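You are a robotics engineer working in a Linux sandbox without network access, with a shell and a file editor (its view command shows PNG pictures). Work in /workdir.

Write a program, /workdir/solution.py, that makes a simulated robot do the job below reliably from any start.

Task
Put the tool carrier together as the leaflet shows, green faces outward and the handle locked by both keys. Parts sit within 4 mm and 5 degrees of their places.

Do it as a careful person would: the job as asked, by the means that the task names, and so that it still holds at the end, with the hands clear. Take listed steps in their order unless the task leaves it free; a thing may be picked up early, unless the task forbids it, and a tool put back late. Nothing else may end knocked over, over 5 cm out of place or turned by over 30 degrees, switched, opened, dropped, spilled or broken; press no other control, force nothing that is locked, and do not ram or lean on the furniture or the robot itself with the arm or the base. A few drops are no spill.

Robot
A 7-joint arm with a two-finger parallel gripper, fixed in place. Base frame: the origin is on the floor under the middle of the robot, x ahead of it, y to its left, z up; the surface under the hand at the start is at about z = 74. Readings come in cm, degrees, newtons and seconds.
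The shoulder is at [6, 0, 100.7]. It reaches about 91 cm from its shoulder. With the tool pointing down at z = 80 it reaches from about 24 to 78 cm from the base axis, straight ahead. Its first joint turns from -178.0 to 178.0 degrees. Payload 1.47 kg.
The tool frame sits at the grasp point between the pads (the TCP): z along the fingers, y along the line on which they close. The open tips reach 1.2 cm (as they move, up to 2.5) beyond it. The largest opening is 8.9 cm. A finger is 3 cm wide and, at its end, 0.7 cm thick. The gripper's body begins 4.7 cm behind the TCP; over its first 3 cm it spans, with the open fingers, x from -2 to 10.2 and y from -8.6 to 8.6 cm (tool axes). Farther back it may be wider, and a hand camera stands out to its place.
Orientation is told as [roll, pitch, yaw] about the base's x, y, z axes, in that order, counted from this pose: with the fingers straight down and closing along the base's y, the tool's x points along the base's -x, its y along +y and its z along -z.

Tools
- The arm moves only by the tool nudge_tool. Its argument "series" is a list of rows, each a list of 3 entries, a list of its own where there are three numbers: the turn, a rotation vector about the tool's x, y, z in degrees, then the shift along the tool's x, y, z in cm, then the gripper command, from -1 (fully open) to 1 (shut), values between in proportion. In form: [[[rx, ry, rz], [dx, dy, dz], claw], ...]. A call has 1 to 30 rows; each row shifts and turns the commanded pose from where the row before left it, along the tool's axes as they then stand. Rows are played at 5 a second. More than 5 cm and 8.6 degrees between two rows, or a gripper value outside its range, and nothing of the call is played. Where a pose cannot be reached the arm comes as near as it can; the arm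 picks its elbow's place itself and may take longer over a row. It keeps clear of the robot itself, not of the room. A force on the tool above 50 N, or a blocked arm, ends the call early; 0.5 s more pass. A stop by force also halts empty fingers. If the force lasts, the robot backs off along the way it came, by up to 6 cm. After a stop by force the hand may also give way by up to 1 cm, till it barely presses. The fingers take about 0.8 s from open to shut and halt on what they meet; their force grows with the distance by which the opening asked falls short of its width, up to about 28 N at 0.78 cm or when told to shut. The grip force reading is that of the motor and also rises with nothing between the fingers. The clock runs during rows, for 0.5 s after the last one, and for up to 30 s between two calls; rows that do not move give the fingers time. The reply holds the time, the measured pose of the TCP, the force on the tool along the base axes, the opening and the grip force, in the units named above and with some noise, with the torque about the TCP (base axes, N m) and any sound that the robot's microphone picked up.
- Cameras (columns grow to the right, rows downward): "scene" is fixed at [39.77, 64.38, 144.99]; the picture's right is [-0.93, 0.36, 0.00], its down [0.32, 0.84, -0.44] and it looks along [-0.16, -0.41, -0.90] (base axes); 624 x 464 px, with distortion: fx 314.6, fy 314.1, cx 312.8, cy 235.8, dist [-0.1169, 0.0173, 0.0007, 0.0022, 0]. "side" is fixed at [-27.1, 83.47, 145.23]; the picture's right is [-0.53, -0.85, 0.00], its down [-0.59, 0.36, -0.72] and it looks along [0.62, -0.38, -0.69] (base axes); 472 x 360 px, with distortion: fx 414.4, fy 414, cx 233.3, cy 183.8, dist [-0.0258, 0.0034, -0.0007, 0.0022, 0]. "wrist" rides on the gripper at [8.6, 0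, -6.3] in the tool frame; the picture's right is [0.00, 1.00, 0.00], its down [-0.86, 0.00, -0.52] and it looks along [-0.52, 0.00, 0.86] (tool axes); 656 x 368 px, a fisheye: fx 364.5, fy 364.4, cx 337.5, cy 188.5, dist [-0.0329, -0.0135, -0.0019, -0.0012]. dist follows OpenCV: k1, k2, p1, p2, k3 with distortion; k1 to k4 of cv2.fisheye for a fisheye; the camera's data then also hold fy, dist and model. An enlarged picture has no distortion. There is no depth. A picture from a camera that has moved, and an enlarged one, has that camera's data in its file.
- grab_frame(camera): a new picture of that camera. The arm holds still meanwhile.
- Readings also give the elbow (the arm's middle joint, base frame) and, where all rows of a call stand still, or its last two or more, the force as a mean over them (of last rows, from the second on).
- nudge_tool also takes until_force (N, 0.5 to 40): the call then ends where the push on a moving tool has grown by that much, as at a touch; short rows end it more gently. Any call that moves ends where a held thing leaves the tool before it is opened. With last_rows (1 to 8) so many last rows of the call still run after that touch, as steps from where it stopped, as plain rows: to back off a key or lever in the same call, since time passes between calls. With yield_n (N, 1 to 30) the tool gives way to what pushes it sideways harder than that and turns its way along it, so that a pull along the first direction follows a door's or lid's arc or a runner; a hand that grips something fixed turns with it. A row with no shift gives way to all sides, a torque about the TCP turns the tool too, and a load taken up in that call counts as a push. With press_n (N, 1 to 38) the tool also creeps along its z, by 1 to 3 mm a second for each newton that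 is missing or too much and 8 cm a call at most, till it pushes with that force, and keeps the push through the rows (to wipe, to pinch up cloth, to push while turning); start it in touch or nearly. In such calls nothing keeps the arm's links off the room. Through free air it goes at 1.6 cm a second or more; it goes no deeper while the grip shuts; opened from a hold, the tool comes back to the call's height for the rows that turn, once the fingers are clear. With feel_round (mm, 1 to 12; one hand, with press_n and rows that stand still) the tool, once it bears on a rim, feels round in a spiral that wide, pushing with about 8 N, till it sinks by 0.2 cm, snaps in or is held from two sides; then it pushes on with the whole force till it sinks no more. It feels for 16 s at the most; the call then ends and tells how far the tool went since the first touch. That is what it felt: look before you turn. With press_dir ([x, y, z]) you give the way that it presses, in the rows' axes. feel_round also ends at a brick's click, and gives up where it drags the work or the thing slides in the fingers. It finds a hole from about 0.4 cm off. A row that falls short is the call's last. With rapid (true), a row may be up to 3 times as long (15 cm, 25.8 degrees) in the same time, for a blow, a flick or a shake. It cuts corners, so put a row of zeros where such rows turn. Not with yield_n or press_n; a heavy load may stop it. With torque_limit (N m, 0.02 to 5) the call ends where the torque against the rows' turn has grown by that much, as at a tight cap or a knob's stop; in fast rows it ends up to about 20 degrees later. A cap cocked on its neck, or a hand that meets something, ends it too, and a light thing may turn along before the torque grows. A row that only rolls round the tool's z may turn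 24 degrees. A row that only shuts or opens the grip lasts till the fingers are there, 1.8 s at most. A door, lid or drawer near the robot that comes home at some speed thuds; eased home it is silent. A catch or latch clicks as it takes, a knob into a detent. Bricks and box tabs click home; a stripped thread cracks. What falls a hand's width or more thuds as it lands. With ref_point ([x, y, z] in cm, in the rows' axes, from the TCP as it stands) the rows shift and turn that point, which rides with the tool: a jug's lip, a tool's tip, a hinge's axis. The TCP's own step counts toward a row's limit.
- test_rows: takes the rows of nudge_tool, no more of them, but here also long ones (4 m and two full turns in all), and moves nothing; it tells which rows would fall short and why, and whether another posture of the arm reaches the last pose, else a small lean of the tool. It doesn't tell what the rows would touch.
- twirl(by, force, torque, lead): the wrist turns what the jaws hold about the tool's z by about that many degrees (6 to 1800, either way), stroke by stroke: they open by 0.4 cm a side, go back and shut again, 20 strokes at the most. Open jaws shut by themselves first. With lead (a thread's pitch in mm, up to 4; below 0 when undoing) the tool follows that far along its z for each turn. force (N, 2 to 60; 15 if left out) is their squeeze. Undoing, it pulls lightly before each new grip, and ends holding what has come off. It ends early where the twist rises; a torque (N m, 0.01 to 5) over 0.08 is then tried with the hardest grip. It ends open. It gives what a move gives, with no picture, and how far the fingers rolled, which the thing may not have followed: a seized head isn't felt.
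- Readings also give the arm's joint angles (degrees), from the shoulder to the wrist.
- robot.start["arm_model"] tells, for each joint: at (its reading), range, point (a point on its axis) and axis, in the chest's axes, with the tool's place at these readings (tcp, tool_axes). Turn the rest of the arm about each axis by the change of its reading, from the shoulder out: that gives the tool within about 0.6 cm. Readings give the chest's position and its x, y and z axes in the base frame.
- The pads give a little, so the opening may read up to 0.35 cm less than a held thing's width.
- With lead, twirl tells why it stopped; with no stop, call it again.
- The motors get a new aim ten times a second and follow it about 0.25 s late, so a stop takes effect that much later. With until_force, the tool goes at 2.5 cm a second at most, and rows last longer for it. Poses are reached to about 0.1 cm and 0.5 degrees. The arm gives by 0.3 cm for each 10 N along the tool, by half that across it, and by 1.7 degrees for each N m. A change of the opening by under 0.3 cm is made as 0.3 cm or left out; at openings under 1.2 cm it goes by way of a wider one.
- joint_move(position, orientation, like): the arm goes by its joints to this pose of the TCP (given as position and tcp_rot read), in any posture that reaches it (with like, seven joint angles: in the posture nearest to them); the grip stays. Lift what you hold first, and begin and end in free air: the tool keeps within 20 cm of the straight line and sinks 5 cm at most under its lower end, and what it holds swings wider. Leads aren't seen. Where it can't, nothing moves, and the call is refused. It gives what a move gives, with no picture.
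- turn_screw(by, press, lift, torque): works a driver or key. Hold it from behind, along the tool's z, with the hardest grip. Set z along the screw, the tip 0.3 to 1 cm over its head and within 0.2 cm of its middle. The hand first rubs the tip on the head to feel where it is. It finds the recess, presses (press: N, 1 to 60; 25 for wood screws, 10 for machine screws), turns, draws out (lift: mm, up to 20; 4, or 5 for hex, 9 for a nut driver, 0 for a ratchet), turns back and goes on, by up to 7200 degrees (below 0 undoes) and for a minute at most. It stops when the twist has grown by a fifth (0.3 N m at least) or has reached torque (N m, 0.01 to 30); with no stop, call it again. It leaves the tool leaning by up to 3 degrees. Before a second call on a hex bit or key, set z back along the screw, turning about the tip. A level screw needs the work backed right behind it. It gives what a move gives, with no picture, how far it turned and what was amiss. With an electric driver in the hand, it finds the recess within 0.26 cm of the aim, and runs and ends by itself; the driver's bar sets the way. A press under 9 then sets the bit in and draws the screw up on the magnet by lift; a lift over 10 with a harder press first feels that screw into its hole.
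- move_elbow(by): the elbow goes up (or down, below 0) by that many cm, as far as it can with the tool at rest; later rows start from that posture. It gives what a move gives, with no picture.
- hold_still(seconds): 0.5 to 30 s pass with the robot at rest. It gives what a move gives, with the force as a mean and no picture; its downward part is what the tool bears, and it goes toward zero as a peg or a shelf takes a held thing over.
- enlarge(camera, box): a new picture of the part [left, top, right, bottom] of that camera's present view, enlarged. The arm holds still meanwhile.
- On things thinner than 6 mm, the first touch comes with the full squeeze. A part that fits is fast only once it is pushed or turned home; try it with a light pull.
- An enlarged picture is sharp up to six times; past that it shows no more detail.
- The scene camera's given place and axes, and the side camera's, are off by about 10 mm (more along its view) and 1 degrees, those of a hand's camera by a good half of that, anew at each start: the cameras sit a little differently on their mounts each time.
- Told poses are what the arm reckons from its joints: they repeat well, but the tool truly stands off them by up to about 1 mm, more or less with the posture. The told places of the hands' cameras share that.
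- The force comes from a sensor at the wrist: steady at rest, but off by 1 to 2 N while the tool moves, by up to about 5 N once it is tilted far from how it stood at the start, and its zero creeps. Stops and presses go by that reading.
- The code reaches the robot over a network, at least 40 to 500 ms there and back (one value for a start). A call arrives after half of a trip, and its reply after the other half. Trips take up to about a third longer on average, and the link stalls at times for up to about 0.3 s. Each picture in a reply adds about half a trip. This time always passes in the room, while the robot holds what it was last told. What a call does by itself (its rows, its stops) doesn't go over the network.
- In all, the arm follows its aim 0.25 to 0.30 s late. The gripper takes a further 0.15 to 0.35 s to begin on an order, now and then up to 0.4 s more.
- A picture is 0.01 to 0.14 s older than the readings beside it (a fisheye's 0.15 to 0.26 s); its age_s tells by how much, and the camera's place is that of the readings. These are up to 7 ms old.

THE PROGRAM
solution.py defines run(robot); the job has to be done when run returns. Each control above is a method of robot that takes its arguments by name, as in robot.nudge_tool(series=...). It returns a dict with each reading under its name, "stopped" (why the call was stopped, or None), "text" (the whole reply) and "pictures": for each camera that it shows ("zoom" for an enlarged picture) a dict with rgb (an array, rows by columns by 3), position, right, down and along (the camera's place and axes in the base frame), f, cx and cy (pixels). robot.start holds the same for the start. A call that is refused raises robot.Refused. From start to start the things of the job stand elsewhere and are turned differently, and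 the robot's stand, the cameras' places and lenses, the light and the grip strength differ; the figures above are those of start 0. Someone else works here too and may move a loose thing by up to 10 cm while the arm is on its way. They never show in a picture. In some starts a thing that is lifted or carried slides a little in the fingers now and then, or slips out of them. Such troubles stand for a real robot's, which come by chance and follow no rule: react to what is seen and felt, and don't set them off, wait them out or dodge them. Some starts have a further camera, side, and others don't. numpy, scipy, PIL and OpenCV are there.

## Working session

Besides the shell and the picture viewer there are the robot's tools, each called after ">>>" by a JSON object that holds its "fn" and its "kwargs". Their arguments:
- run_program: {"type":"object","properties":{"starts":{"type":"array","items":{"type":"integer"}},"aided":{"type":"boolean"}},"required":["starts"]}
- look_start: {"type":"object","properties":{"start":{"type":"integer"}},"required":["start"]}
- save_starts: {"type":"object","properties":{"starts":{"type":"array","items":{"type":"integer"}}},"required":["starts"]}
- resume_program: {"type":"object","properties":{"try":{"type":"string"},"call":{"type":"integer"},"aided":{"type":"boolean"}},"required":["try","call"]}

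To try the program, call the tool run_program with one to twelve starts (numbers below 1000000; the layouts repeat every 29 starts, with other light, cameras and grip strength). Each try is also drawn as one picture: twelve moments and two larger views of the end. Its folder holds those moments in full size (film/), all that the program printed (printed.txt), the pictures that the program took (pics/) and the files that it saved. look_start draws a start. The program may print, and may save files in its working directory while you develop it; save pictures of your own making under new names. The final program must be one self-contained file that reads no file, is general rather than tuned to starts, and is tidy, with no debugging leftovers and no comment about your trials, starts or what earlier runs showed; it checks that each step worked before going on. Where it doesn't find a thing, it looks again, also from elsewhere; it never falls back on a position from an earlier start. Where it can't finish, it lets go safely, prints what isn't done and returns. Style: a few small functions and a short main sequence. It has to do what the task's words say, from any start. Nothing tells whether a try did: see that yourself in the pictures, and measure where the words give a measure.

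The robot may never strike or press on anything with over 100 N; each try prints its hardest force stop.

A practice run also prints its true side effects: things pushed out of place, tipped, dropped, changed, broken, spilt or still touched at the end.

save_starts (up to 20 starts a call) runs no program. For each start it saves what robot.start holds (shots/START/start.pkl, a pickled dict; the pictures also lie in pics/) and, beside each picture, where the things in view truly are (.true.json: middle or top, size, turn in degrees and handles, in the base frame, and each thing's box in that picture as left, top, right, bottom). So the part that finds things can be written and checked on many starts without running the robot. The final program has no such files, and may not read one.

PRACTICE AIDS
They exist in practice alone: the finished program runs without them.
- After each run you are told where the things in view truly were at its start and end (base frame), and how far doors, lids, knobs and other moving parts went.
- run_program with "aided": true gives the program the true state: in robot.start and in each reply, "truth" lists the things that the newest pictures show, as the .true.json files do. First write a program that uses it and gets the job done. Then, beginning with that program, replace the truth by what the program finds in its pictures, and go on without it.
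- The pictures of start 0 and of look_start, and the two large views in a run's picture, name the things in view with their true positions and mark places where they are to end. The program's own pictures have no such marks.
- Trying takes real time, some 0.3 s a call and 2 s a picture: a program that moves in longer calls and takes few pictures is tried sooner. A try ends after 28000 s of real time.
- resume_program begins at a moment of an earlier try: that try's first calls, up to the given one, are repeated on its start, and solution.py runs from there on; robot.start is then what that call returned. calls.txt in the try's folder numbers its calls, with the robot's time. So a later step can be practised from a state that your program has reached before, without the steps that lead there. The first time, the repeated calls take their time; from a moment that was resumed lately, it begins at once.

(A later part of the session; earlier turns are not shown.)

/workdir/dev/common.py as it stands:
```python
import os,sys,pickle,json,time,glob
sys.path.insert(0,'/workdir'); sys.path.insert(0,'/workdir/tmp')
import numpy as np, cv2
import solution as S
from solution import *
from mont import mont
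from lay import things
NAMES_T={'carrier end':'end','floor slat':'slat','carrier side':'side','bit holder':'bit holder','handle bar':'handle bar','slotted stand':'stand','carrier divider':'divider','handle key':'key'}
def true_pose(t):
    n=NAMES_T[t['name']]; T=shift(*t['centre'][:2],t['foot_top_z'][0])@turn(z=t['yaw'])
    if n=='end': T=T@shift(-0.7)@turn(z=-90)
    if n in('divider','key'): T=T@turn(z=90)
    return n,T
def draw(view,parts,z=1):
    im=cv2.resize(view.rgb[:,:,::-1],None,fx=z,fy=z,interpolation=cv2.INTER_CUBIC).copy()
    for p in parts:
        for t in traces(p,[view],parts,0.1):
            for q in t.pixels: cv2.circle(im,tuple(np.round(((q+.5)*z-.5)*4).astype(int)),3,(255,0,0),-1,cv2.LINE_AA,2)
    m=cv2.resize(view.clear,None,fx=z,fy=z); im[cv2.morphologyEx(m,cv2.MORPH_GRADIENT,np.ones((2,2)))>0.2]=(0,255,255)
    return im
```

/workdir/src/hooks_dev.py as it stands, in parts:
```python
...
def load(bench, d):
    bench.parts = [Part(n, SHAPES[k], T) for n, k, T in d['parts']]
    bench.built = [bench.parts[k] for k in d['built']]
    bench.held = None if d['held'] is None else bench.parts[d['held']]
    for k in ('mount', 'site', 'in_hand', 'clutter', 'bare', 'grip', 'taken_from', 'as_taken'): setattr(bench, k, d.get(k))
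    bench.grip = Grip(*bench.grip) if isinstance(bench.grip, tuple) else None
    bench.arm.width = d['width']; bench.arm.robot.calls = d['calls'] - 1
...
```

```bash
cd /workdir; python3 - <<'E'
import pickle,numpy as np
log=pickle.load(open('runs/032_start1/calls.pkl','rb'))
for i,(k,a,r) in enumerate(log):
    if 44<i<60: print(i,k,len(a.get('series',[])),r.get('time'),r.get('position'),r.get('tcp_rot'),r.get('opening'),r.get('ft_force'),r.get('joint angles'),'thud' in r['text'], [ (t['centre'],t['tilt']) for t in r.get('truth',[]) if t['name']=='carrier side'])
E
ls runs/032_start1/film; cat dev/snap.py | head -30
```

```text
45 nudge_tool 10 578.9 [53.98, 33.23, 76.58] [0.1, 54.8, -167.9] 8.44 [-0.6, 0.3, 0.0] [-84.2, -64.7, 122.2, 132.6, -4.3, -32.9, 68.9] False [([67.9, -25.7, 77.2], 0), ([54.4, 33.3, 74.6], 90)]
46 nudge_tool 1 580.8 [53.98, 33.23, 76.61] [-0.3, 55.0, -168.3] 6.39 [0.1, 0.6, 0.9] [-84.1, -64.9, 122.2, 132.6, -3.9, -33.3, 69.0] False [([67.9, -25.7, 77.2], 0), ([54.4, 33.3, 74.6], 90)]
47 nudge_tool 5 582.5 [53.97, 33.23, 79.07] [-0.4, 55.1, -168.4] 6.39 [-0.2, 0.2, -1.2] [-82.9, -60.6, 119.9, 134.3, -6.0, -31.8, 67.5] False [([67.9, -25.7, 77.2], 0), ([54.4, 33.3, 77.1], 90)]
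48 nudge_tool 26 588.3 [55.12, 31.92, 88.23] [0.1, -34.8, -88.6] 6.39 [-0.3, 0.1, -1.0] [-119.0, -51.6, 148.8, 63.5, -4.2, 90.4, -54.8] False [([67.9, -25.7, 77.2], 0), ([55.2, 29.9, 87.9], 90)]
49 enlarge 0 None None None None None None False [([67.9, -25.7, 77.2], 0), ([55.2, 29.9, 87.9], 90)]
50 nudge_tool 3 590.0 [55.13, 31.89, 87.3] [0.1, -34.8, -88.6] 6.39 [0.0, 0.3, -1.2] [-118.8, -52.1, 148.7, 64.2, -3.8, 89.3, -54.6] False [([67.9, -25.7, 77.2], 0), ([55.2, 29.9, 86.9], 90)]
51 nudge_tool 2 591.0 [55.13, 31.91, 86.6] [0.1, -34.8, -88.6] 6.39 [-0.2, -0.2, -1.0] [-118.7, -52.6, 148.6, 64.7, -3.5, 88.5, -54.4] False [([67.9, -25.7, 77.2], 0), ([55.2, 29.9, 86.2], 90)]
52 nudge_tool 8 593.5 [55.13, 31.96, 85.78] [0.0, -34.9, -88.6] 6.39 [0.0, 0.1, 0.5] [-118.6, -53.3, 148.5, 64.9, -3.2, 87.8, -54.3] False [([67.9, -25.7, 77.2], 0), ([55.2, 29.9, 85.4], 90)]
53 nudge_tool 1 594.8 [55.13, 31.96, 85.77] [0.0, -34.9, -88.6] 7.64 [0.1, 0.1, -0.2] [-118.6, -53.2, 148.5, 65.0, -3.2, 87.8, -54.3] False [([67.9, -25.7, 77.2], 0), ([55.2, 29.3, 85.4], 90)]
54 nudge_tool 3 596.0 [55.17, 33.06, 87.44] [0.0, -34.9, -88.6] 7.64 [-0.2, 0.0, -0.5] [-119.1, -54.6, 148.3, 59.6, -2.6, 91.8, -54.7] False [([67.9, -25.7, 77.2], 0), ([55.8, 16.7, 76.7], 92)]
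55 nudge_tool 3 597.2 [55.09, 34.73, 89.93] [0.0, -34.8, -88.6] 7.64 [-0.4, 0.0, -0.4] [-120.4, -57.7, 148.0, 49.4, -1.5, 98.7, -55.3] False [([67.9, -25.7, 77.2], 0), ([55.8, 16.7, 76.7], 92)]
56 nudge_tool 26 607.1 [45.81, 29.62, 92.03] [0.3, -44.8, 1.1] 3.2 [-0.3, 0.0, 0.0] [-101.9, 4.8, 144.9, 139.7, -78.6, 30.7, -72.6] False [([67.9, -25.7, 77.2], 0), ([55.8, 16.7, 76.7], 92)]
57 enlarge 0 None None None None None None False [([67.9, -25.7, 77.2], 0), ([55.8, 16.7, 76.7], 92)]
58 nudge_tool 10 610.0 [45.87, 29.64, 96.53] [0.4, -44.8, 1.1] 3.2 [-0.6, -0.2, -0.5] [-105.2, 10.8, 149.9, 138.6, -71.0, 35.5, -82.3] False [([67.9, -25.7, 77.2], 0), ([55.8, 16.7, 76.7], 92)]
59 nudge_tool 6 611.8 [45.87, 29.6, 112.97] [0.5, -44.8, 1.2] 3.2 [-0.6, 0.3, -0.6] [-101.5, 22.1, 154.3, 123.9, -53.8, 55.9, -105.6] False [([67.9, -25.7, 77.2], 0), ([55.8, 16.7, 76.7], 92)]
00_0s.png
01_27s.png
02_60s.png
03_100s.png
04_133s.png
05_171s.png
06_230s.png
07_295s.png
08_370s.png
09_460s.png
10_588s.png
11_712s.png
from common import *
def unpack(d,mount):
    T=d['told']
    return View(dict(rgb=cv2.imdecode(d['jpg'],1),f=d['f'],cx=d['c'][0],cy=d['c'][1],right=T[:3,0],down=T[:3,1],along=T[:3,2],position=T[:3,3]),d['opening'],mount)
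def mkparts(d): return [Part(n,SHAPES[k],T) for n,k,T in d['parts']]
def load_snap(run,k):
    d=pickle.load(open(f'/workdir/runs/{run}/snap{k:03d}.pkl','rb'))
    return d,unpack(d,d['mount']),mkparts(d)
if __name__=='__main__':
    ims=[]
    for k in map(int,sys.argv[2:]):
        d,v,parts=load_snap(sys.argv[1],abs(k)); v=v if k>0 else unpack(d['other'],d['mount']); im=draw(v,parts); cv2.putText(im,str(k),(5,25),0,1,(0,0,255),2); ims.append(im)
    mont(ims,min(3,len(ims)),'../tmp/m.png')
def back(v,pose,px,axis,val):
    T=inv(pose)@v.pose; r=T[:3,:3]@np.r_[(np.array(px)-v.centre)/v.focus,1]; o=T[:3,3]
    return o+r*(val-o[axis])/r[axis]
def profile(v,pose,y,z,xs):
    """colour steps along the part's x at given y,z"""
    P=apply(pose,np.c_[xs,np.full(len(xs),y),np.full(len(xs),z)])
    c=sum(sample(v.smooth,v.pixels(P+d*pose[:3,1])) for d in (-.1,0,.1))/3
    g=norm(np.gradient(c,axis=0),axis=1); k=np.where((g==ndimage.maximum_filter1d(g,7))&(g>0.25*np.percentile(g,98)))[0]
    return [(round(float(xs[i]),2),round(float(g[i]),2)) for i in k]
```

```bash
cd /workdir; python3 - <<'E'
import pickle,numpy as np,cv2
log=pickle.load(open('runs/032_start1/calls.pkl','rb'))
print([r['elbow'][2] for k,a,r in log[38:62] if 'elbow' in r])
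a=pickle.load(open('runs/032_start1/snap002.pkl','rb')); b=pickle.load(open('runs/032_start1/snap003.pkl','rb'))
ims=[cv2.imdecode(x['jpg'],1)[...,::-1] for x in (a,b)]
f=cv2.imread('runs/032_start1/film/10_588s.png'); f=cv2.resize(f,(int(f.shape[1]*656/f.shape[0]),656))
cv2.imwrite('tmp/m.png',np.hstack([ims[0],ims[1],f[:,100:700]]))
E
```

```text
[122.42, 128.81, 115.62, 113.03, 110.71, 110.61, 112.79, 115.38, 115.2, 114.91, 114.61, 114.61, 114.01, 112.59, 130.3, 130.31, 129.59, 128.38, 128.5]
```

View /workdir/tmp/m.png

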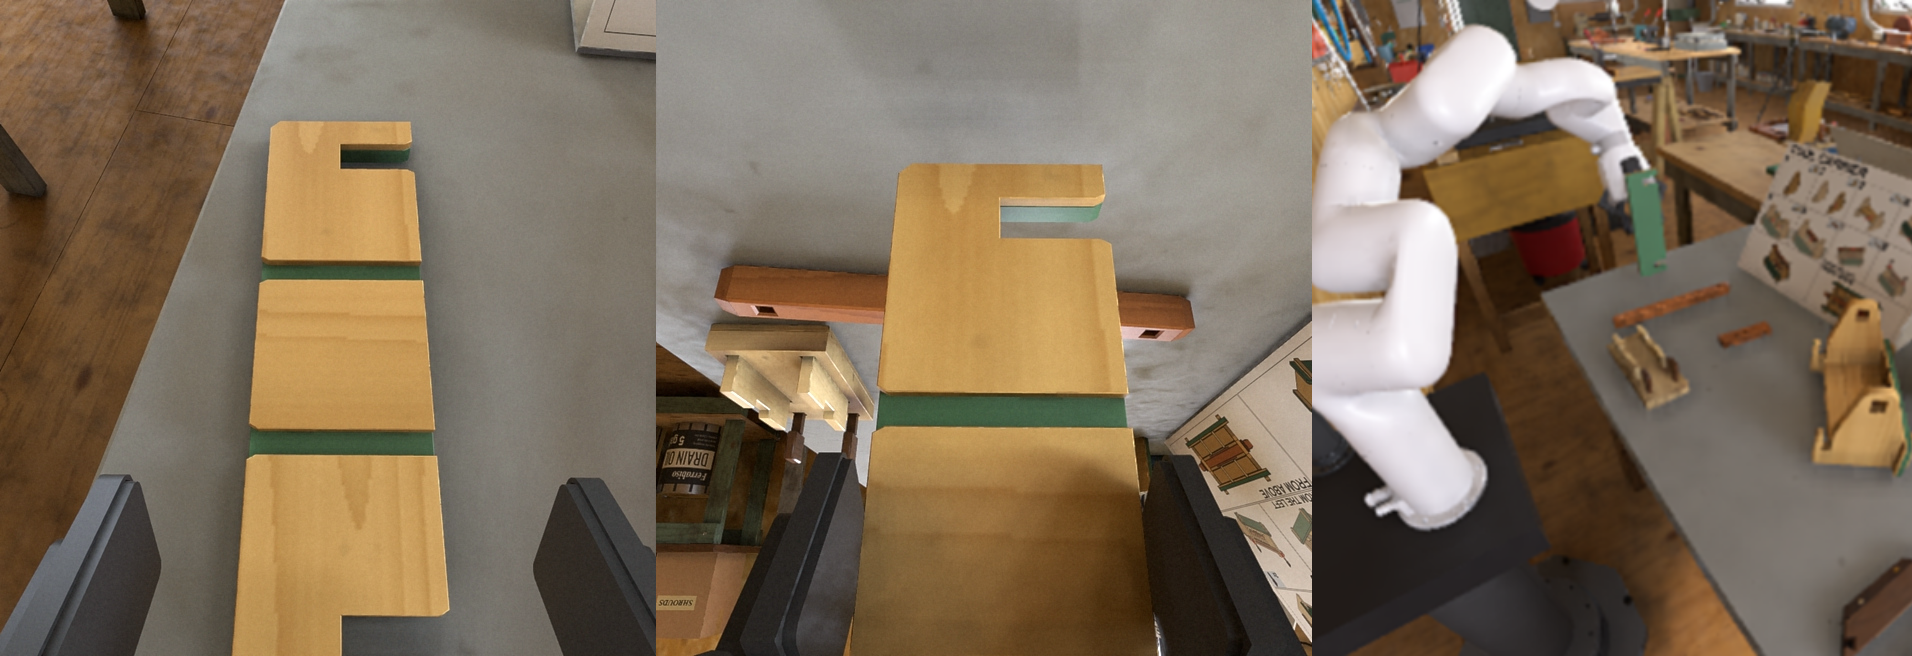

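```bash
cd /workdir; ls; wc -l src/*; cat src/build.sh; cat src/10_base.py src/15_note.py src/20_shapes.py
```

```text
__pycache__
dev
pics
runs
shots
solution.py
src
start0
tmp
   90 src/10_base.py
    8 src/15_note.py
  177 src/20_shapes.py
  114 src/30_arm.py
  450 src/40_see.py
  251 src/50_plan.py
  559 src/60_work.py
    6 src/NOTES.md
    3 src/build.sh
   26 src/hooks_bar.py
   89 src/hooks_dev.py
   18 src/hooks_elbow.py
   17 src/hooks_hand.py
   21 src/hooks_ramp.py
   17 src/hooks_survey.py
 1846 total
#!/bin/bash
# build.sh [resume-tuple] [until] [max troubles]
cd /workdir/src; (cat [0-9]*.py; echo "RESUME = ${1:-None}"; echo "UNTIL = ${2:-13}"; echo "MAX_TROUBLES = ${3:-5}"; echo "DROPS = ${4:-()}"; echo "DROP_SHARE = ${5:-0.7}"; cat hooks_dev.py) > /workdir/solution.py; python3 -m py_compile /workdir/solution.py
"""Puts the wooden tool carrier together in the order of its leaflet.

Lengths are in cm, angles in degrees, and a pose is a 4 x 4 matrix in the base frame.
"""
from collections import namedtuple
from contextlib import suppress
from functools import lru_cache
from itertools import combinations, permutations, product

import cv2
import numpy as np
from scipy import fft, ndimage
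from scipy.optimize import least_squares
from scipy.spatial import ConvexHull, cKDTree
from scipy.spatial.transform import Rotation

inv, norm = np.linalg.inv, np.linalg.norm

TABLE = 74.0
SHOULDER = np.array([6.0, 0.0, 100.7])
FULL_OPEN = 8.88
DOWN = np.diag([-1.0, 1.0, -1.0, 1.0])
CAMERA = np.array([[0, -0.8561, -0.5168, 8.635], [1, 0, 0, 0], [0, -0.5168, 0.8561, -6.32], [0, 0, 0, 1]])


class Trouble(Exception):
    """A step did not work."""


# ---------------------------------------------------------------- poses

def shift(x=0.0, y=0.0, z=0.0):
    T = np.eye(4)
    T[:3, 3] = x, y, z
    return T


def turn(x=0.0, y=0.0, z=0.0):
    T = np.eye(4)
    T[:3, :3] = Rotation.from_rotvec([x, y, z], degrees=True).as_matrix()
    return T


SAME, REVERSED = turn(), turn(z=180)


def twist(v):
    return shift(*v[:3]) @ turn(*v[3:])


def untwist(T):
    return np.r_[T[:3, 3], Rotation.from_matrix(T[:3, :3]).as_rotvec(degrees=True)]


def apply(T, points):
    return points @ T[:3, :3].T + T[:3, 3]


def unit(v):
    return v / (norm(v, axis=-1, keepdims=True) + 1e-12)


def wrap(angle):
    return (angle + 180) % 360 - 180


def heading(v):
    return np.degrees(np.arctan2(v[1], v[0]))


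def gap(A, B):
    """Distance and angle between two poses."""
    v = untwist(inv(A) @ B)
    return norm(v[:3]), norm(v[3:])


def upward(pose):
    """The axis of a part that points up."""
    k = np.argmax(abs(pose[2, :3]))
    return np.sign(pose[2, k]) * np.eye(3)[k]


def upright(pose):
    return upward(pose)[2] > 0


def around(bearing, radius, z):
    return shift(*SHOULDER[:2], z) @ turn(z=bearing) @ shift(radius)


LOG = []


def note(*a):
    LOG.append(" ".join(np.array2string(x, precision=2, suppress_small=True) if isinstance(x, np.ndarray) else
                        "%.2f" % x if isinstance(x, (float, np.floating)) else str(x) for x in a).replace("np.float64", ""))


# ---------------------------------------------------------------- shapes

WOOD, GREEN, RED, ANY = range(4)


def slab(profile, y0, y1):
    """Corners of a convex (x, z) profile drawn out along y."""
    return np.array([(x, y, z) for x, z in profile for y in (y0, y1)], float)


def block(x0, x1, y0, y1, z0, z1):
    return slab(product((x0, x1), (z0, z1)), y0, y1)


def pair(corners):
    return [corners, corners * [-1, 1, 1]]


def even(half):
    return half + [(-x, z) for x, z in half]


class Solid:
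    """A body of convex pieces, each with a colour."""

    def __init__(self, *groups):
        self.pieces = [p for _, pieces in groups for p in pieces]
        self.colours = [colour for colour, pieces in groups for _ in pieces]
        self.planes = [np.unique(ConvexHull(p).equations.round(6) + 0.0, axis=0) for p in self.pieces]
        self.corners = np.vstack(self.pieces)
        self.size = np.ptp(self.corners, axis=0)
        self.middle = (self.corners.min(0) + self.corners.max(0)) / 2
        self.firsts = np.cumsum([0] + [len(p) for p in self.planes[:-1]])
        self.all_planes = np.vstack(self.planes)

    def distances(self, points):
        """How far each point lies outside each piece."""
        return np.maximum.reduceat(points @ self.all_planes[:, :3].T + self.all_planes[:, 3], self.firsts, axis=1)

    def hides(self, points, eye):
        """Which points the body hides from the eye."""
        height = points @ self.all_planes[:, :3].T + self.all_planes[:, 3] + 0.02
        slope = (eye - points) @ self.all_planes[:, :3].T + 1e-12
        enter = np.maximum.reduceat(np.where(slope < 0, -height / slope, 0), self.firsts, axis=1)
        leave = np.minimum.reduceat(np.where(slope > 0, -height / slope, 1), self.firsts, axis=1)
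        return (np.maximum(enter, 0) < np.minimum(leave, 1)).any(1)


class Shape(Solid):
    """A solid with points along its edges (to see it by) and on its skin (to keep clear of it)."""

    def __init__(self, *groups, bevel=0.06):
        super().__init__(*groups)
        self.bevel = bevel
        self.edges = np.vstack([self.edge_points(k) for k in range(len(self.pieces))])
        skins = [self.skin_points(k) for k in range(len(self.pieces))]
        self.skin = np.vstack(skins)
        self.skin_colours = np.repeat(self.colours, [len(s) for s in skins])
        self.cloud = np.vstack([self.corners, self.edges[::10, 0], self.skin[:, 0]])

    def edge_points(self, k):
        """Rows of point, direction and the two face normals; seams within one colour are left out."""
        corners, planes, rows = self.pieces[k], self.planes[k], []
        on = abs(corners @ planes[:, :3].T + planes[:, 3]) < 1e-3
        for i, j in combinations(range(len(planes)), 2):
            ends = corners[on[:, i] & on[:, j]]
            if len(ends) == 2 and norm(ends[1] - ends[0]) > 0.38:
                length, way = norm(ends[1] - ends[0]), unit(ends[1] - ends[0])
                for s in np.linspace(0.12, length - 0.12, int(7 + 12 * length ** 0.75)):
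                    rows.append([ends[0] + s * way, way, planes[i, :3], planes[j, :3]])
        rows = np.array(rows)
        real = np.ones(len(rows), bool)
        for a, b in ((rows[:, 2], rows[:, 3]), (rows[:, 3], rows[:, 2])):
            beyond = rows[:, 0] + 0.04 * unit(b - a * (a * b).sum(1, keepdims=True)) - 0.02 * a
            real &= self.distances(beyond)[:, np.equal(self.colours, self.colours[k])].min(1) > 0
        return rows[real]

    def skin_points(self, k):
        """Rows of point and normal."""
        corners, rows = self.pieces[k], []
        spans = zip(corners.min(0), corners.max(0))
        grid = np.array(list(product(*[np.linspace(a + 0.2, b - 0.2, int(1.5 + b - a)) for a, b in spans])))
        for plane in self.planes[k]:
            points = grid - (grid @ plane[:3] + plane[3])[:, None] * plane[:3]
            points = points[np.unique(np.round(points / 0.8), axis=0, return_index=True)[1]]
            bare = self.distances(points + 0.05 * plane[:3]).min(1) > 0
            rows += [[p, plane[:3]] for p in points[bare & (self.distances(points)[:, k] < 1e-3)]]
        return np.array(rows).reshape(-1, 2, 3)


def side_layer(y0, y1, middle):
    return (middle + pair(block(8.57, 10.03, y0, y1, 3.2, 6.4))
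            + pair(slab([(10.03, 0), (11.4, 0), (11.4, 6), (11, 6.4), (10.03, 6.4)], y0, y1)))


# Every part stands on z = 0, is longest along x and is gripped across y.
END = Shape((WOOD, [block(-6.8, 6.8, -0.7, 0.7, 0, 3.2), block(-4.55, 4.55, 0.7, 2.1, 0, 1.2),
                    slab(even([(4.6, 3.2), (4.6, 6.4), (4.3, 7.85), (3.11, 11.5)]), -0.7, 0.7),
                    slab(even([(2.26, 14.1), (2.19, 14.3), (1.45, 15)]), -0.7, 0.7)]
             + pair(slab([(1.1, 11.5), (3.11, 11.5), (2.26, 14.1), (1.1, 14.1)], -0.7, 0.7))
             + pair(slab([(5.87, 3.2), (6.8, 3.2), (6.8, 6.2), (6.6, 6.4), (6.07, 6.4), (5.87, 6.2)], -0.7, 0.7))),
            bevel=0.08)
SLAT = Shape((WOOD, [block(-8.54, 8.54, -1.5, 1.5, 0, 1.4)]))
SIDE = Shape((GREEN, side_layer(-0.6, 0.2, [block(-8.57, 8.57, -0.6, 0.2, 0, 6.4)])),
             (WOOD, side_layer(0.2, 0.6, [slab(even([(2.97, 0), (2.97, 6.23), (2.8, 6.4)]), 0.2, 0.6)]
                               + pair(slab([(3.83, 0), (3.83, 6.23), (4, 6.4), (8.57, 6.4), (8.57, 0)], 0.2, 0.6)))),
             bevel=0.04)
DIVIDER = Shape((WOOD, [block(-5, 5, -0.4, 0.4, 0, 3.2)]
                 + pair(slab([(1.24, 3.2), (1.24, 3.65), (1.39, 3.8), (5, 3.8), (5, 3.2)], -0.4, 0.4))), bevel=0.04)
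HOLDER = Shape((RED, [block(-5, 5, -1.2, 1.2, 0.6, 1.6), block(-2.95, 2.95, -1.2, 1.2, 0, 0.6)]
                + pair(block(3.86, 5, -1.2, 1.2, 0, 0.6))), bevel=0.04)
CHEEK = slab([(0.43, 0), (0.43, 2.08), (0.55, 2.2), (0.9, 2.2), (0.9, 0)], 9.8, 11.1)[:, [1, 0, 2]]
BAR = Shape((RED, [slab(even([(10.03, 0), (10.03, 2.08), (9.91, 2.2)]), -0.9, 0.9)] + pair(CHEEK) + pair(CHEEK * [1, -1, 1])
             + pair(np.vstack([slab([(10.89, 0), (10.89, 2.08), (11.01, 2.2), (12, 2.2), (12, 0)], -0.9, 0.9),
                               block(12, 12.8, -0.65, 0.65, 0.25, 1.95)[4:]]))), bevel=0.1)
KEY = Shape((ANY, [np.vstack([block(-1.2, 1.2, -0.3, 0.3, 3.3, 5.5), block(-1.1, 1.1, -0.4, 0.4, 3.3, 5.5),
                              block(-1.1, 1.1, -0.3, 0.3, 3.2, 5.6)]),
                   np.vstack([block(-0.4, 0.4, -0.4, 0.4, 0.6, 3.2), slab([(-0.22, 0), (0.22, 0)], -0.22, 0.22)])]), bevel=0)
STAND = Shape((WOOD, [block(-8.4, 8.4, -3.8, 3.8, 0, 1.9)]), bevel=0.04)
IN_STAND = [(shape, shift(x, y, 0.5)) for shape, x in ((DIVIDER, -2.4), (KEY, 6.4)) for y in (-2.4, 2.4)]
FULL_STAND = Shape((WOOD, STAND.pieces), *[(s.colours[0], [apply(T, p) for p in s.pieces]) for s, T in IN_STAND])
LOPSIDED = END, SIDE, FULL_STAND
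KIT = {SIDE: 2, END: 2, STAND: 1, SLAT: 3, BAR: 1, HOLDER: 1, DIVIDER: 2, KEY: 2}
NAMES = {END: "end", SLAT: "slat", SIDE: "side", DIVIDER: "divider", HOLDER: "bit holder", BAR: "handle bar", KEY: "key",
         STAND: "stand", FULL_STAND: "stand"}

# The other ways in which each part can lie on the table, apart from upside down.
TIPPED, ON_END = turn(x=90), [turn(y=90), turn(y=-90)]
FALLEN = {END: [TIPPED, turn(x=-95.8)], SIDE: [TIPPED, turn(x=-90)], SLAT: [TIPPED], DIVIDER: [TIPPED], HOLDER: [TIPPED],
          BAR: [TIPPED], KEY: [TIPPED]}


def resting(shape, rotation):
    """The pose in which the shape, turned like this, lies about the origin on z = 0."""
    return shift(*-apply(rotation, shape.middle)[:2], -apply(rotation, shape.corners)[:, 2].min()) @ rotation


def tip_depth(width):
    """How far the finger tips stand out beyond the TCP."""
    return np.sqrt(5.5 ** 2 - (width / 2 - 0.83) ** 2) - 2.97


@lru_cache(None)
def gripper(width):
    """The hand in the tool's axes: fingers, knuckles, body, wrist and camera."""
    y, z = width / 2, tip_depth(width)
    knuckle = y + 5.25 - 0.13 * width
    finger = [block(-1.55, 1.55, y, y + 0.7, z - 1.2, z), block(-1.55, 1.55, y, y + 1.5, z - 4.4, z - 0.85),
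              np.vstack([block(-1.55, 1.55, y + 0.3, y + 1.7, z - 6, z - 4), block(-1.55, 1.55, y, y + 3.2, -6, z - 5.9)]),
              block(-0.65, 0.65, y + 2, knuckle, -7.5, z - 6.2 - 0.12 * width)]
    body = [np.vstack([block(-2.5, 2.5, -5.1, 5.1, -6, -4.7), block(-3.75, 3.75, -4.6, 4.6, -15, -14)]),
            block(-3.8, 3.8, -5.2, 5.2, -30, -15), block(-5.6, -3, -1.6, 1.6, -12, -8.3),
            slab([(7.2, -7.7), (8.5, -9.8), (10.75, -8.55), (9.5, -6.5)], -1.25, 1.25),
            slab([(3, -12.7), (3, -11.4), (8, -8.6), (8, -9.5)], -0.5, 0.5)]
    return Solid((ANY, finger + [p * [1, -1, 1] for p in finger] + body))


class Part:
    def __init__(self, name, shape, pose):
        self.name, self.shape, self.pose = name, shape, pose

    def cloud(self):
        return apply(self.pose, self.shape.cloud)

    def middle(self):
        return apply(self.pose, self.shape.middle)

    def point(self, x=0.0, y=0.0, z=0.0):
        return apply(self.pose, np.array([x, y, z]))

    def in_stand(self):
        return self.shape in (DIVIDER, KEY) and upright(self.pose) and abs(self.pose[2, 3] - TABLE - 0.5) < 0.3

    def at(self, pose):
        return Part(self.name, self.shape, pose)
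```

```bash
cd /workdir; cat src/30_arm.py; cat src/hooks_dev.py
```

```text
# ---------------------------------------------------------------- the arm

def wrist_joint(tool):
    """Where the joint before the last lies: behind the hand and towards the shoulder."""
    axis = tool[:3, 2]
    behind = tool[:3, 3] - 24.7 * axis
    return behind + 7.6 * unit(np.cross(axis, np.cross(SHOULDER - behind, axis)))


def spare_reach(tool):
    """How much farther the arm could stretch, or fold, with the tool at this pose."""
    wrist = wrist_joint(tool) - SHOULDER
    return min(64.9 - norm(wrist), norm(wrist[:2]) - 16, norm(tool[:2, 3] - SHOULDER[:2]) - 21)


def polar(tool):
    """Bearing, radius, height, roll of the last joint and lean of a tool pose."""
    offset = tool[:3, 3] - SHOULDER
    bearing = heading(offset)
    axis = (turn(z=-bearing) @ tool)[:3, 2]
    lean = unit(np.cross([0, 0, -1], axis)) * np.degrees(np.arccos(np.clip(-axis[2], -1, 1)))
    roll = heading((turn(*-lean) @ turn(z=-bearing) @ tool)[:3, 0])
    return np.array([bearing, norm(offset[:2]), tool[2, 3], roll, *lean[:2]])


def unpolar(v):
    return around(*v[:3]) @ turn(*v[4:]) @ turn(z=v[3] + 180) @ DOWN


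def aimed(spot, roll, pitch, height):
    """The tool pose at which the camera looks at a spot from this far above it."""
    tool = turn(z=heading(spot - SHOULDER) + roll + 180) @ DOWN @ turn(y=pitch)
    camera = tool @ CAMERA
    return shift(*(spot - camera[:3, 3] + camera[:3, 2] * height / camera[2, 2])) @ tool


def line(start, goal, step=3.5):
    """Poses on the straight way to goal, a row apart."""
    distance, angle = gap(start, goal)
    n = max(1, int(np.ceil(max(distance / step, angle / min(8.0, 4 * step)))))
    v = untwist(inv(start) @ goal)
    return [start @ twist(v * k / n) for k in range(1, n + 1)]


def sweep(start, goal):
    """Poses on a straight way that turns the tool so that the last joint stays in its range."""
    a, b = polar(start), polar(goal)

    def between(t):
        offset = start[:3, 3] * (1 - t) + goal[:3, 3] * t - SHOULDER
        return unpolar([heading(offset), max(norm(offset[:2]), min(a[1], b[1], 42)), *(a + (b - a) * t)[2:]])

    steps = np.array([gap(between(k / 8), between((k + 1) / 8)) for k in range(8)])
    n = max(1, int(np.ceil(8 * (steps / [4.0, 7.5]).max())))
    return [between(k / n) for k in range(1, n + 1)]


class Arm:
    """Plays poses as rows and keeps the latest readings."""

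    def __init__(self, robot):
        self.robot = robot
        self.width = FULL_OPEN
        self.read(robot.start)
        self.aim = self.pose

    def read(self, reply):
        self.reply = reply
        lean = Rotation.from_euler("xyz", reply["tcp_rot"], degrees=True).as_rotvec(degrees=True)
        self.pose = shift(*reply["position"]) @ turn(*lean) @ DOWN
        self.opening = reply["opening"]
        self.force = np.array(reply["ft_force"])
        return reply["stopped"]

    def play(self, poses, width=None, rest=1, **guard):
        """Runs through the poses; gives the reason if the robot stopped early."""
        self.width = self.width if width is None else width
        claw = float(np.clip(1 - 2 * self.width / FULL_OPEN, -1, 1))
        poses = [self.aim] + list(poses)
        steps = [untwist(inv(a) @ b) for a, b in zip(poses, poses[1:])] + [np.zeros(6)] * rest
        rows = [[v[3:].tolist(), v[:3].tolist(), claw] for v in steps]
        for k in range(0, len(rows), 30):
            stopped = self.read(self.robot.nudge_tool(series=rows[k:k + 30], **guard))
            if stopped:
                break
        # The motors leave out the very smallest steps; asking for these again would only make them hunt.
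        way, spin = untwist(inv(self.pose) @ poses[-1]).reshape(2, 3)
        self.aim = self.pose @ shift(*unit(way) * min(norm(way) / 2, 0.04)) @ turn(*unit(spin) * min(norm(spin), 0.28))
        return stopped

    def go(self, goal, step=3.5, **options):
        stopped = self.play(line(self.pose, goal, step), **options)
        note("   go", untwist(inv(goal) @ self.pose), self.force, stopped and stopped[:60] or "")
        return stopped

    def jaws(self, width):
        self.play([], width)

    def raise_elbow(self):
        """Brings the elbow back to the top if it has drifted to one side. The hand must be well clear of things."""
        if abs(self.reply["joint angles"][2]) > 30:
            bearing, _, _, roll = polar(self.pose)[:4]
            with suppress(self.robot.Refused):
                self.read(self.robot.joint_move(position=self.reply["position"], orientation=self.reply["tcp_rot"],
                                                like=[bearing, 20, 0, 90, 0, 70, -roll]))
                self.aim = self.pose
            note("   elbow", self.reply["joint angles"])

    def picture(self, width):
        """The middle of the wrist camera's view, this many pixels wide and free of distortion."""
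        box = [337 - width // 2, 0, 337 + width // 2, 368]
        return self.robot.enlarge(camera="wrist", box=box)["pictures"]["zoom"]


import pickle, time, traceback, os
SHAPES = dict(END=END, SLAT=SLAT, SIDE=SIDE, DIVIDER=DIVIDER, HOLDER=HOLDER, BAR=BAR, KEY=KEY, STAND=STAND)
class Enough(Exception): pass
class Counted:
    def __init__(s, robot): s.r, s.calls, s.pics, s.start, s.log, s.Refused, s.truth = robot, 0, 0, robot.start, [], robot.Refused, []
    def __getattr__(s, k):
        def f(**a):
            rep = getattr(s.r, k)(**a); s.calls += 1
            s.log.append((k, a, {x: y for x, y in rep.items() if x != 'pictures'}))
            if rep.get('truth'): s.truth = rep['truth']
            if rep.get('stopped'): note('   STOP', s.calls, rep['stopped'][:90])
            if 'sound' in rep['text'] or 'hear' in rep['text']: note('   SOUND', s.calls, rep['text'][-200:])
            return rep
        return f
def dump(bench):
    ix = lambda p: None if p is None else bench.parts.index(p)
    return dict(mount=bench.mount, parts=[(p.name, [k for k, v in SHAPES.items() if v is p.shape][0], p.pose) for p in bench.parts],
                built=[ix(p) for p in bench.built], site=bench.site, held=ix(bench.held), in_hand=bench.in_hand, grip=bench.grip and tuple(bench.grip),
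                taken_from=bench.taken_from, as_taken=bench.as_taken, width=bench.arm.width, calls=bench.arm.robot.calls, tool=bench.arm.pose)
def load(bench, d):
    bench.parts = [Part(n, SHAPES[k], T) for n, k, T in d['parts']]
    bench.built = [bench.parts[k] for k in d['built']]
    bench.held = None if d['held'] is None else bench.parts[d['held']]
    for k in ('mount', 'site', 'in_hand', 'clutter', 'bare', 'grip', 'taken_from', 'as_taken'): setattr(bench, k, d.get(k))
    bench.grip = Grip(*bench.grip) if isinstance(bench.grip, tuple) else None
    bench.arm.width = d['width']; bench.arm.robot.calls = d['calls'] - 1
N, LAST = [0, 0, 0, 0], []
def pack(v): return dict(jpg=cv2.imencode('.jpg', v.rgb, [1, 97, cv2.IMWRITE_JPEG_SAMPLING_FACTOR, 0x111111])[1], f=v.focus, c=v.centre, told=v.told, opening=v.opening)
def keep_view(bench, v): LAST[:] = LAST[-1:] + [(v, dump(bench))]
def keep_tour(bench, views):
    N[1] += 1; note('tour', N[1], 'call', bench.arm.robot.calls)
    pickle.dump(dict(dump(bench), views=[pack(v) for v in views]), open('tour%d.pkl' % N[1], 'wb'))
def flush(): open('log.txt', 'w').write('\n'.join(LOG) + '\n')
def snapshot(bench, what):
    v, pre = LAST[-1]; N[0] += 1
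    LOG[-1] += ' #%d' % N[0]
    truth = bench.arm.robot.truth
    if what == 'measure' and truth:
        h = bench.held; t = min(truth, key=lambda t: norm(h.middle() - t['centre']))
        c = h.cloud(); R = turn(z=heading(bench.arm.pose[:, 1]) - 90)[:3, :3]
        note('   truth', t['name'], (t['centre'] - h.middle()) @ R, 'tilt', t['tilt'], 'z', np.array(t['foot_top_z']) - [c[:, 2].min(), c[:, 2].max()])
    flush()
    pickle.dump(dict(dump(bench), what=what, pre=pre, truth=truth, other=pack(LAST[0][0]) if what == 'inspect' else None, **pack(v)), open('snap%03d.pkl' % N[0], 'wb'))
def note_inspect(bench, views, before):
    for k, (p, b) in enumerate(zip(bench.built, before)):
        place = carrier_frame(bench) @ STEPS[k][1]
        off = min((untwist(inv(place) @ p.pose @ f) for f in (SAME, REVERSED)), key=lambda v: abs(v[5]))
        note('  inspect' if k == len(before) - 1 else '   also', p.name, likeness(p, views, bench.parts), 'moved', untwist(inv(b) @ p.pose), 'off', off)
def save(bench, tag=None):
    tag = tag or len(bench.built)
    if not os.path.exists('state%s.pkl' % tag): pickle.dump(dict(dump(bench), clutter=bench.clutter, bare=bench.bare), open('state%s.pkl' % tag, 'wb'))
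    note('== state', tag, 'call', bench.arm.robot.calls, 'time', bench.arm.reply['time'], 'cpu', round(time.process_time()))
    if tag == UNTIL: raise Enough()
def troubled(bench, trouble):
    N[2] += 1; note('TROUBLE', len(bench.built), str(trouble)[:80]); save(bench, 'T%d' % N[2]); flush()
    if N[2] >= MAX_TROUBLES: raise Enough()
real_travel, DROPPED = Bench.travel, []
def dropping_travel(bench, goal, width=None):
    part, arm = bench.held, bench.arm
    if part and part.name in DROPS and part.name not in DROPPED and upright(bench.taken_from):
        DROPPED.append(part.name)
        poses = [p for leg in route(arm.pose, goal, arm.opening, bench.points(), part) for p in leg + [leg[-1]] * 2]
        k = np.random.default_rng().integers(0, max(1, min(24, int(DROP_SHARE * len(poses)) - 3)))
        poses = [arm.aim] + poses[:k + 4]
        steps = [untwist(inv(a) @ b) for a, b in zip(poses, poses[1:])]
        claw = 1 - 2 * (bench.grip.thickness + 0.4) / FULL_OPEN
        arm.read(arm.robot.nudge_tool(series=[[v[3:].tolist(), v[:3].tolist(), 1.0 if i < k else float(claw)] for i, v in enumerate(steps)]))
        arm.aim = arm.pose; arm.jaws(bench.grip.thickness + 1); arm.go(shift(z=3) @ arm.pose); arm.jaws(0)
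        note('DEVDROP', part.name, k, arm.pose[:3, 3]); bench.moved()
    real_travel(bench, goal, width)
Bench.travel = dropping_travel
real_stock, real_run = take_stock, run
def take_stock(bench, stagger):
    global RESUME
    stagger += bool(RESUME) or N[3] > 0; N[3] += bool(RESUME)
    if RESUME:
        import glob
        f = min(glob.glob('/workdir/runs/%s/state%s.pkl' % RESUME), key=lambda f: sum(gap(pickle.load(open(f, 'rb'))['tool'], bench.arm.pose)))
        note('resume', f); load(bench, pickle.load(open(f, 'rb'))); RESUME = None
        if 'stateT' not in f: return
        free_hand(bench)
    real_stock(bench, stagger)
def run(robot):
    robot = Counted(robot)
    try: real_run(robot)
    except Enough: pass
    except Exception:
        note(traceback.format_exc()[-900:]); print(LOG[-1][-150:])
    flush(); pickle.dump(robot.log, open('calls.pkl', 'wb'))
```

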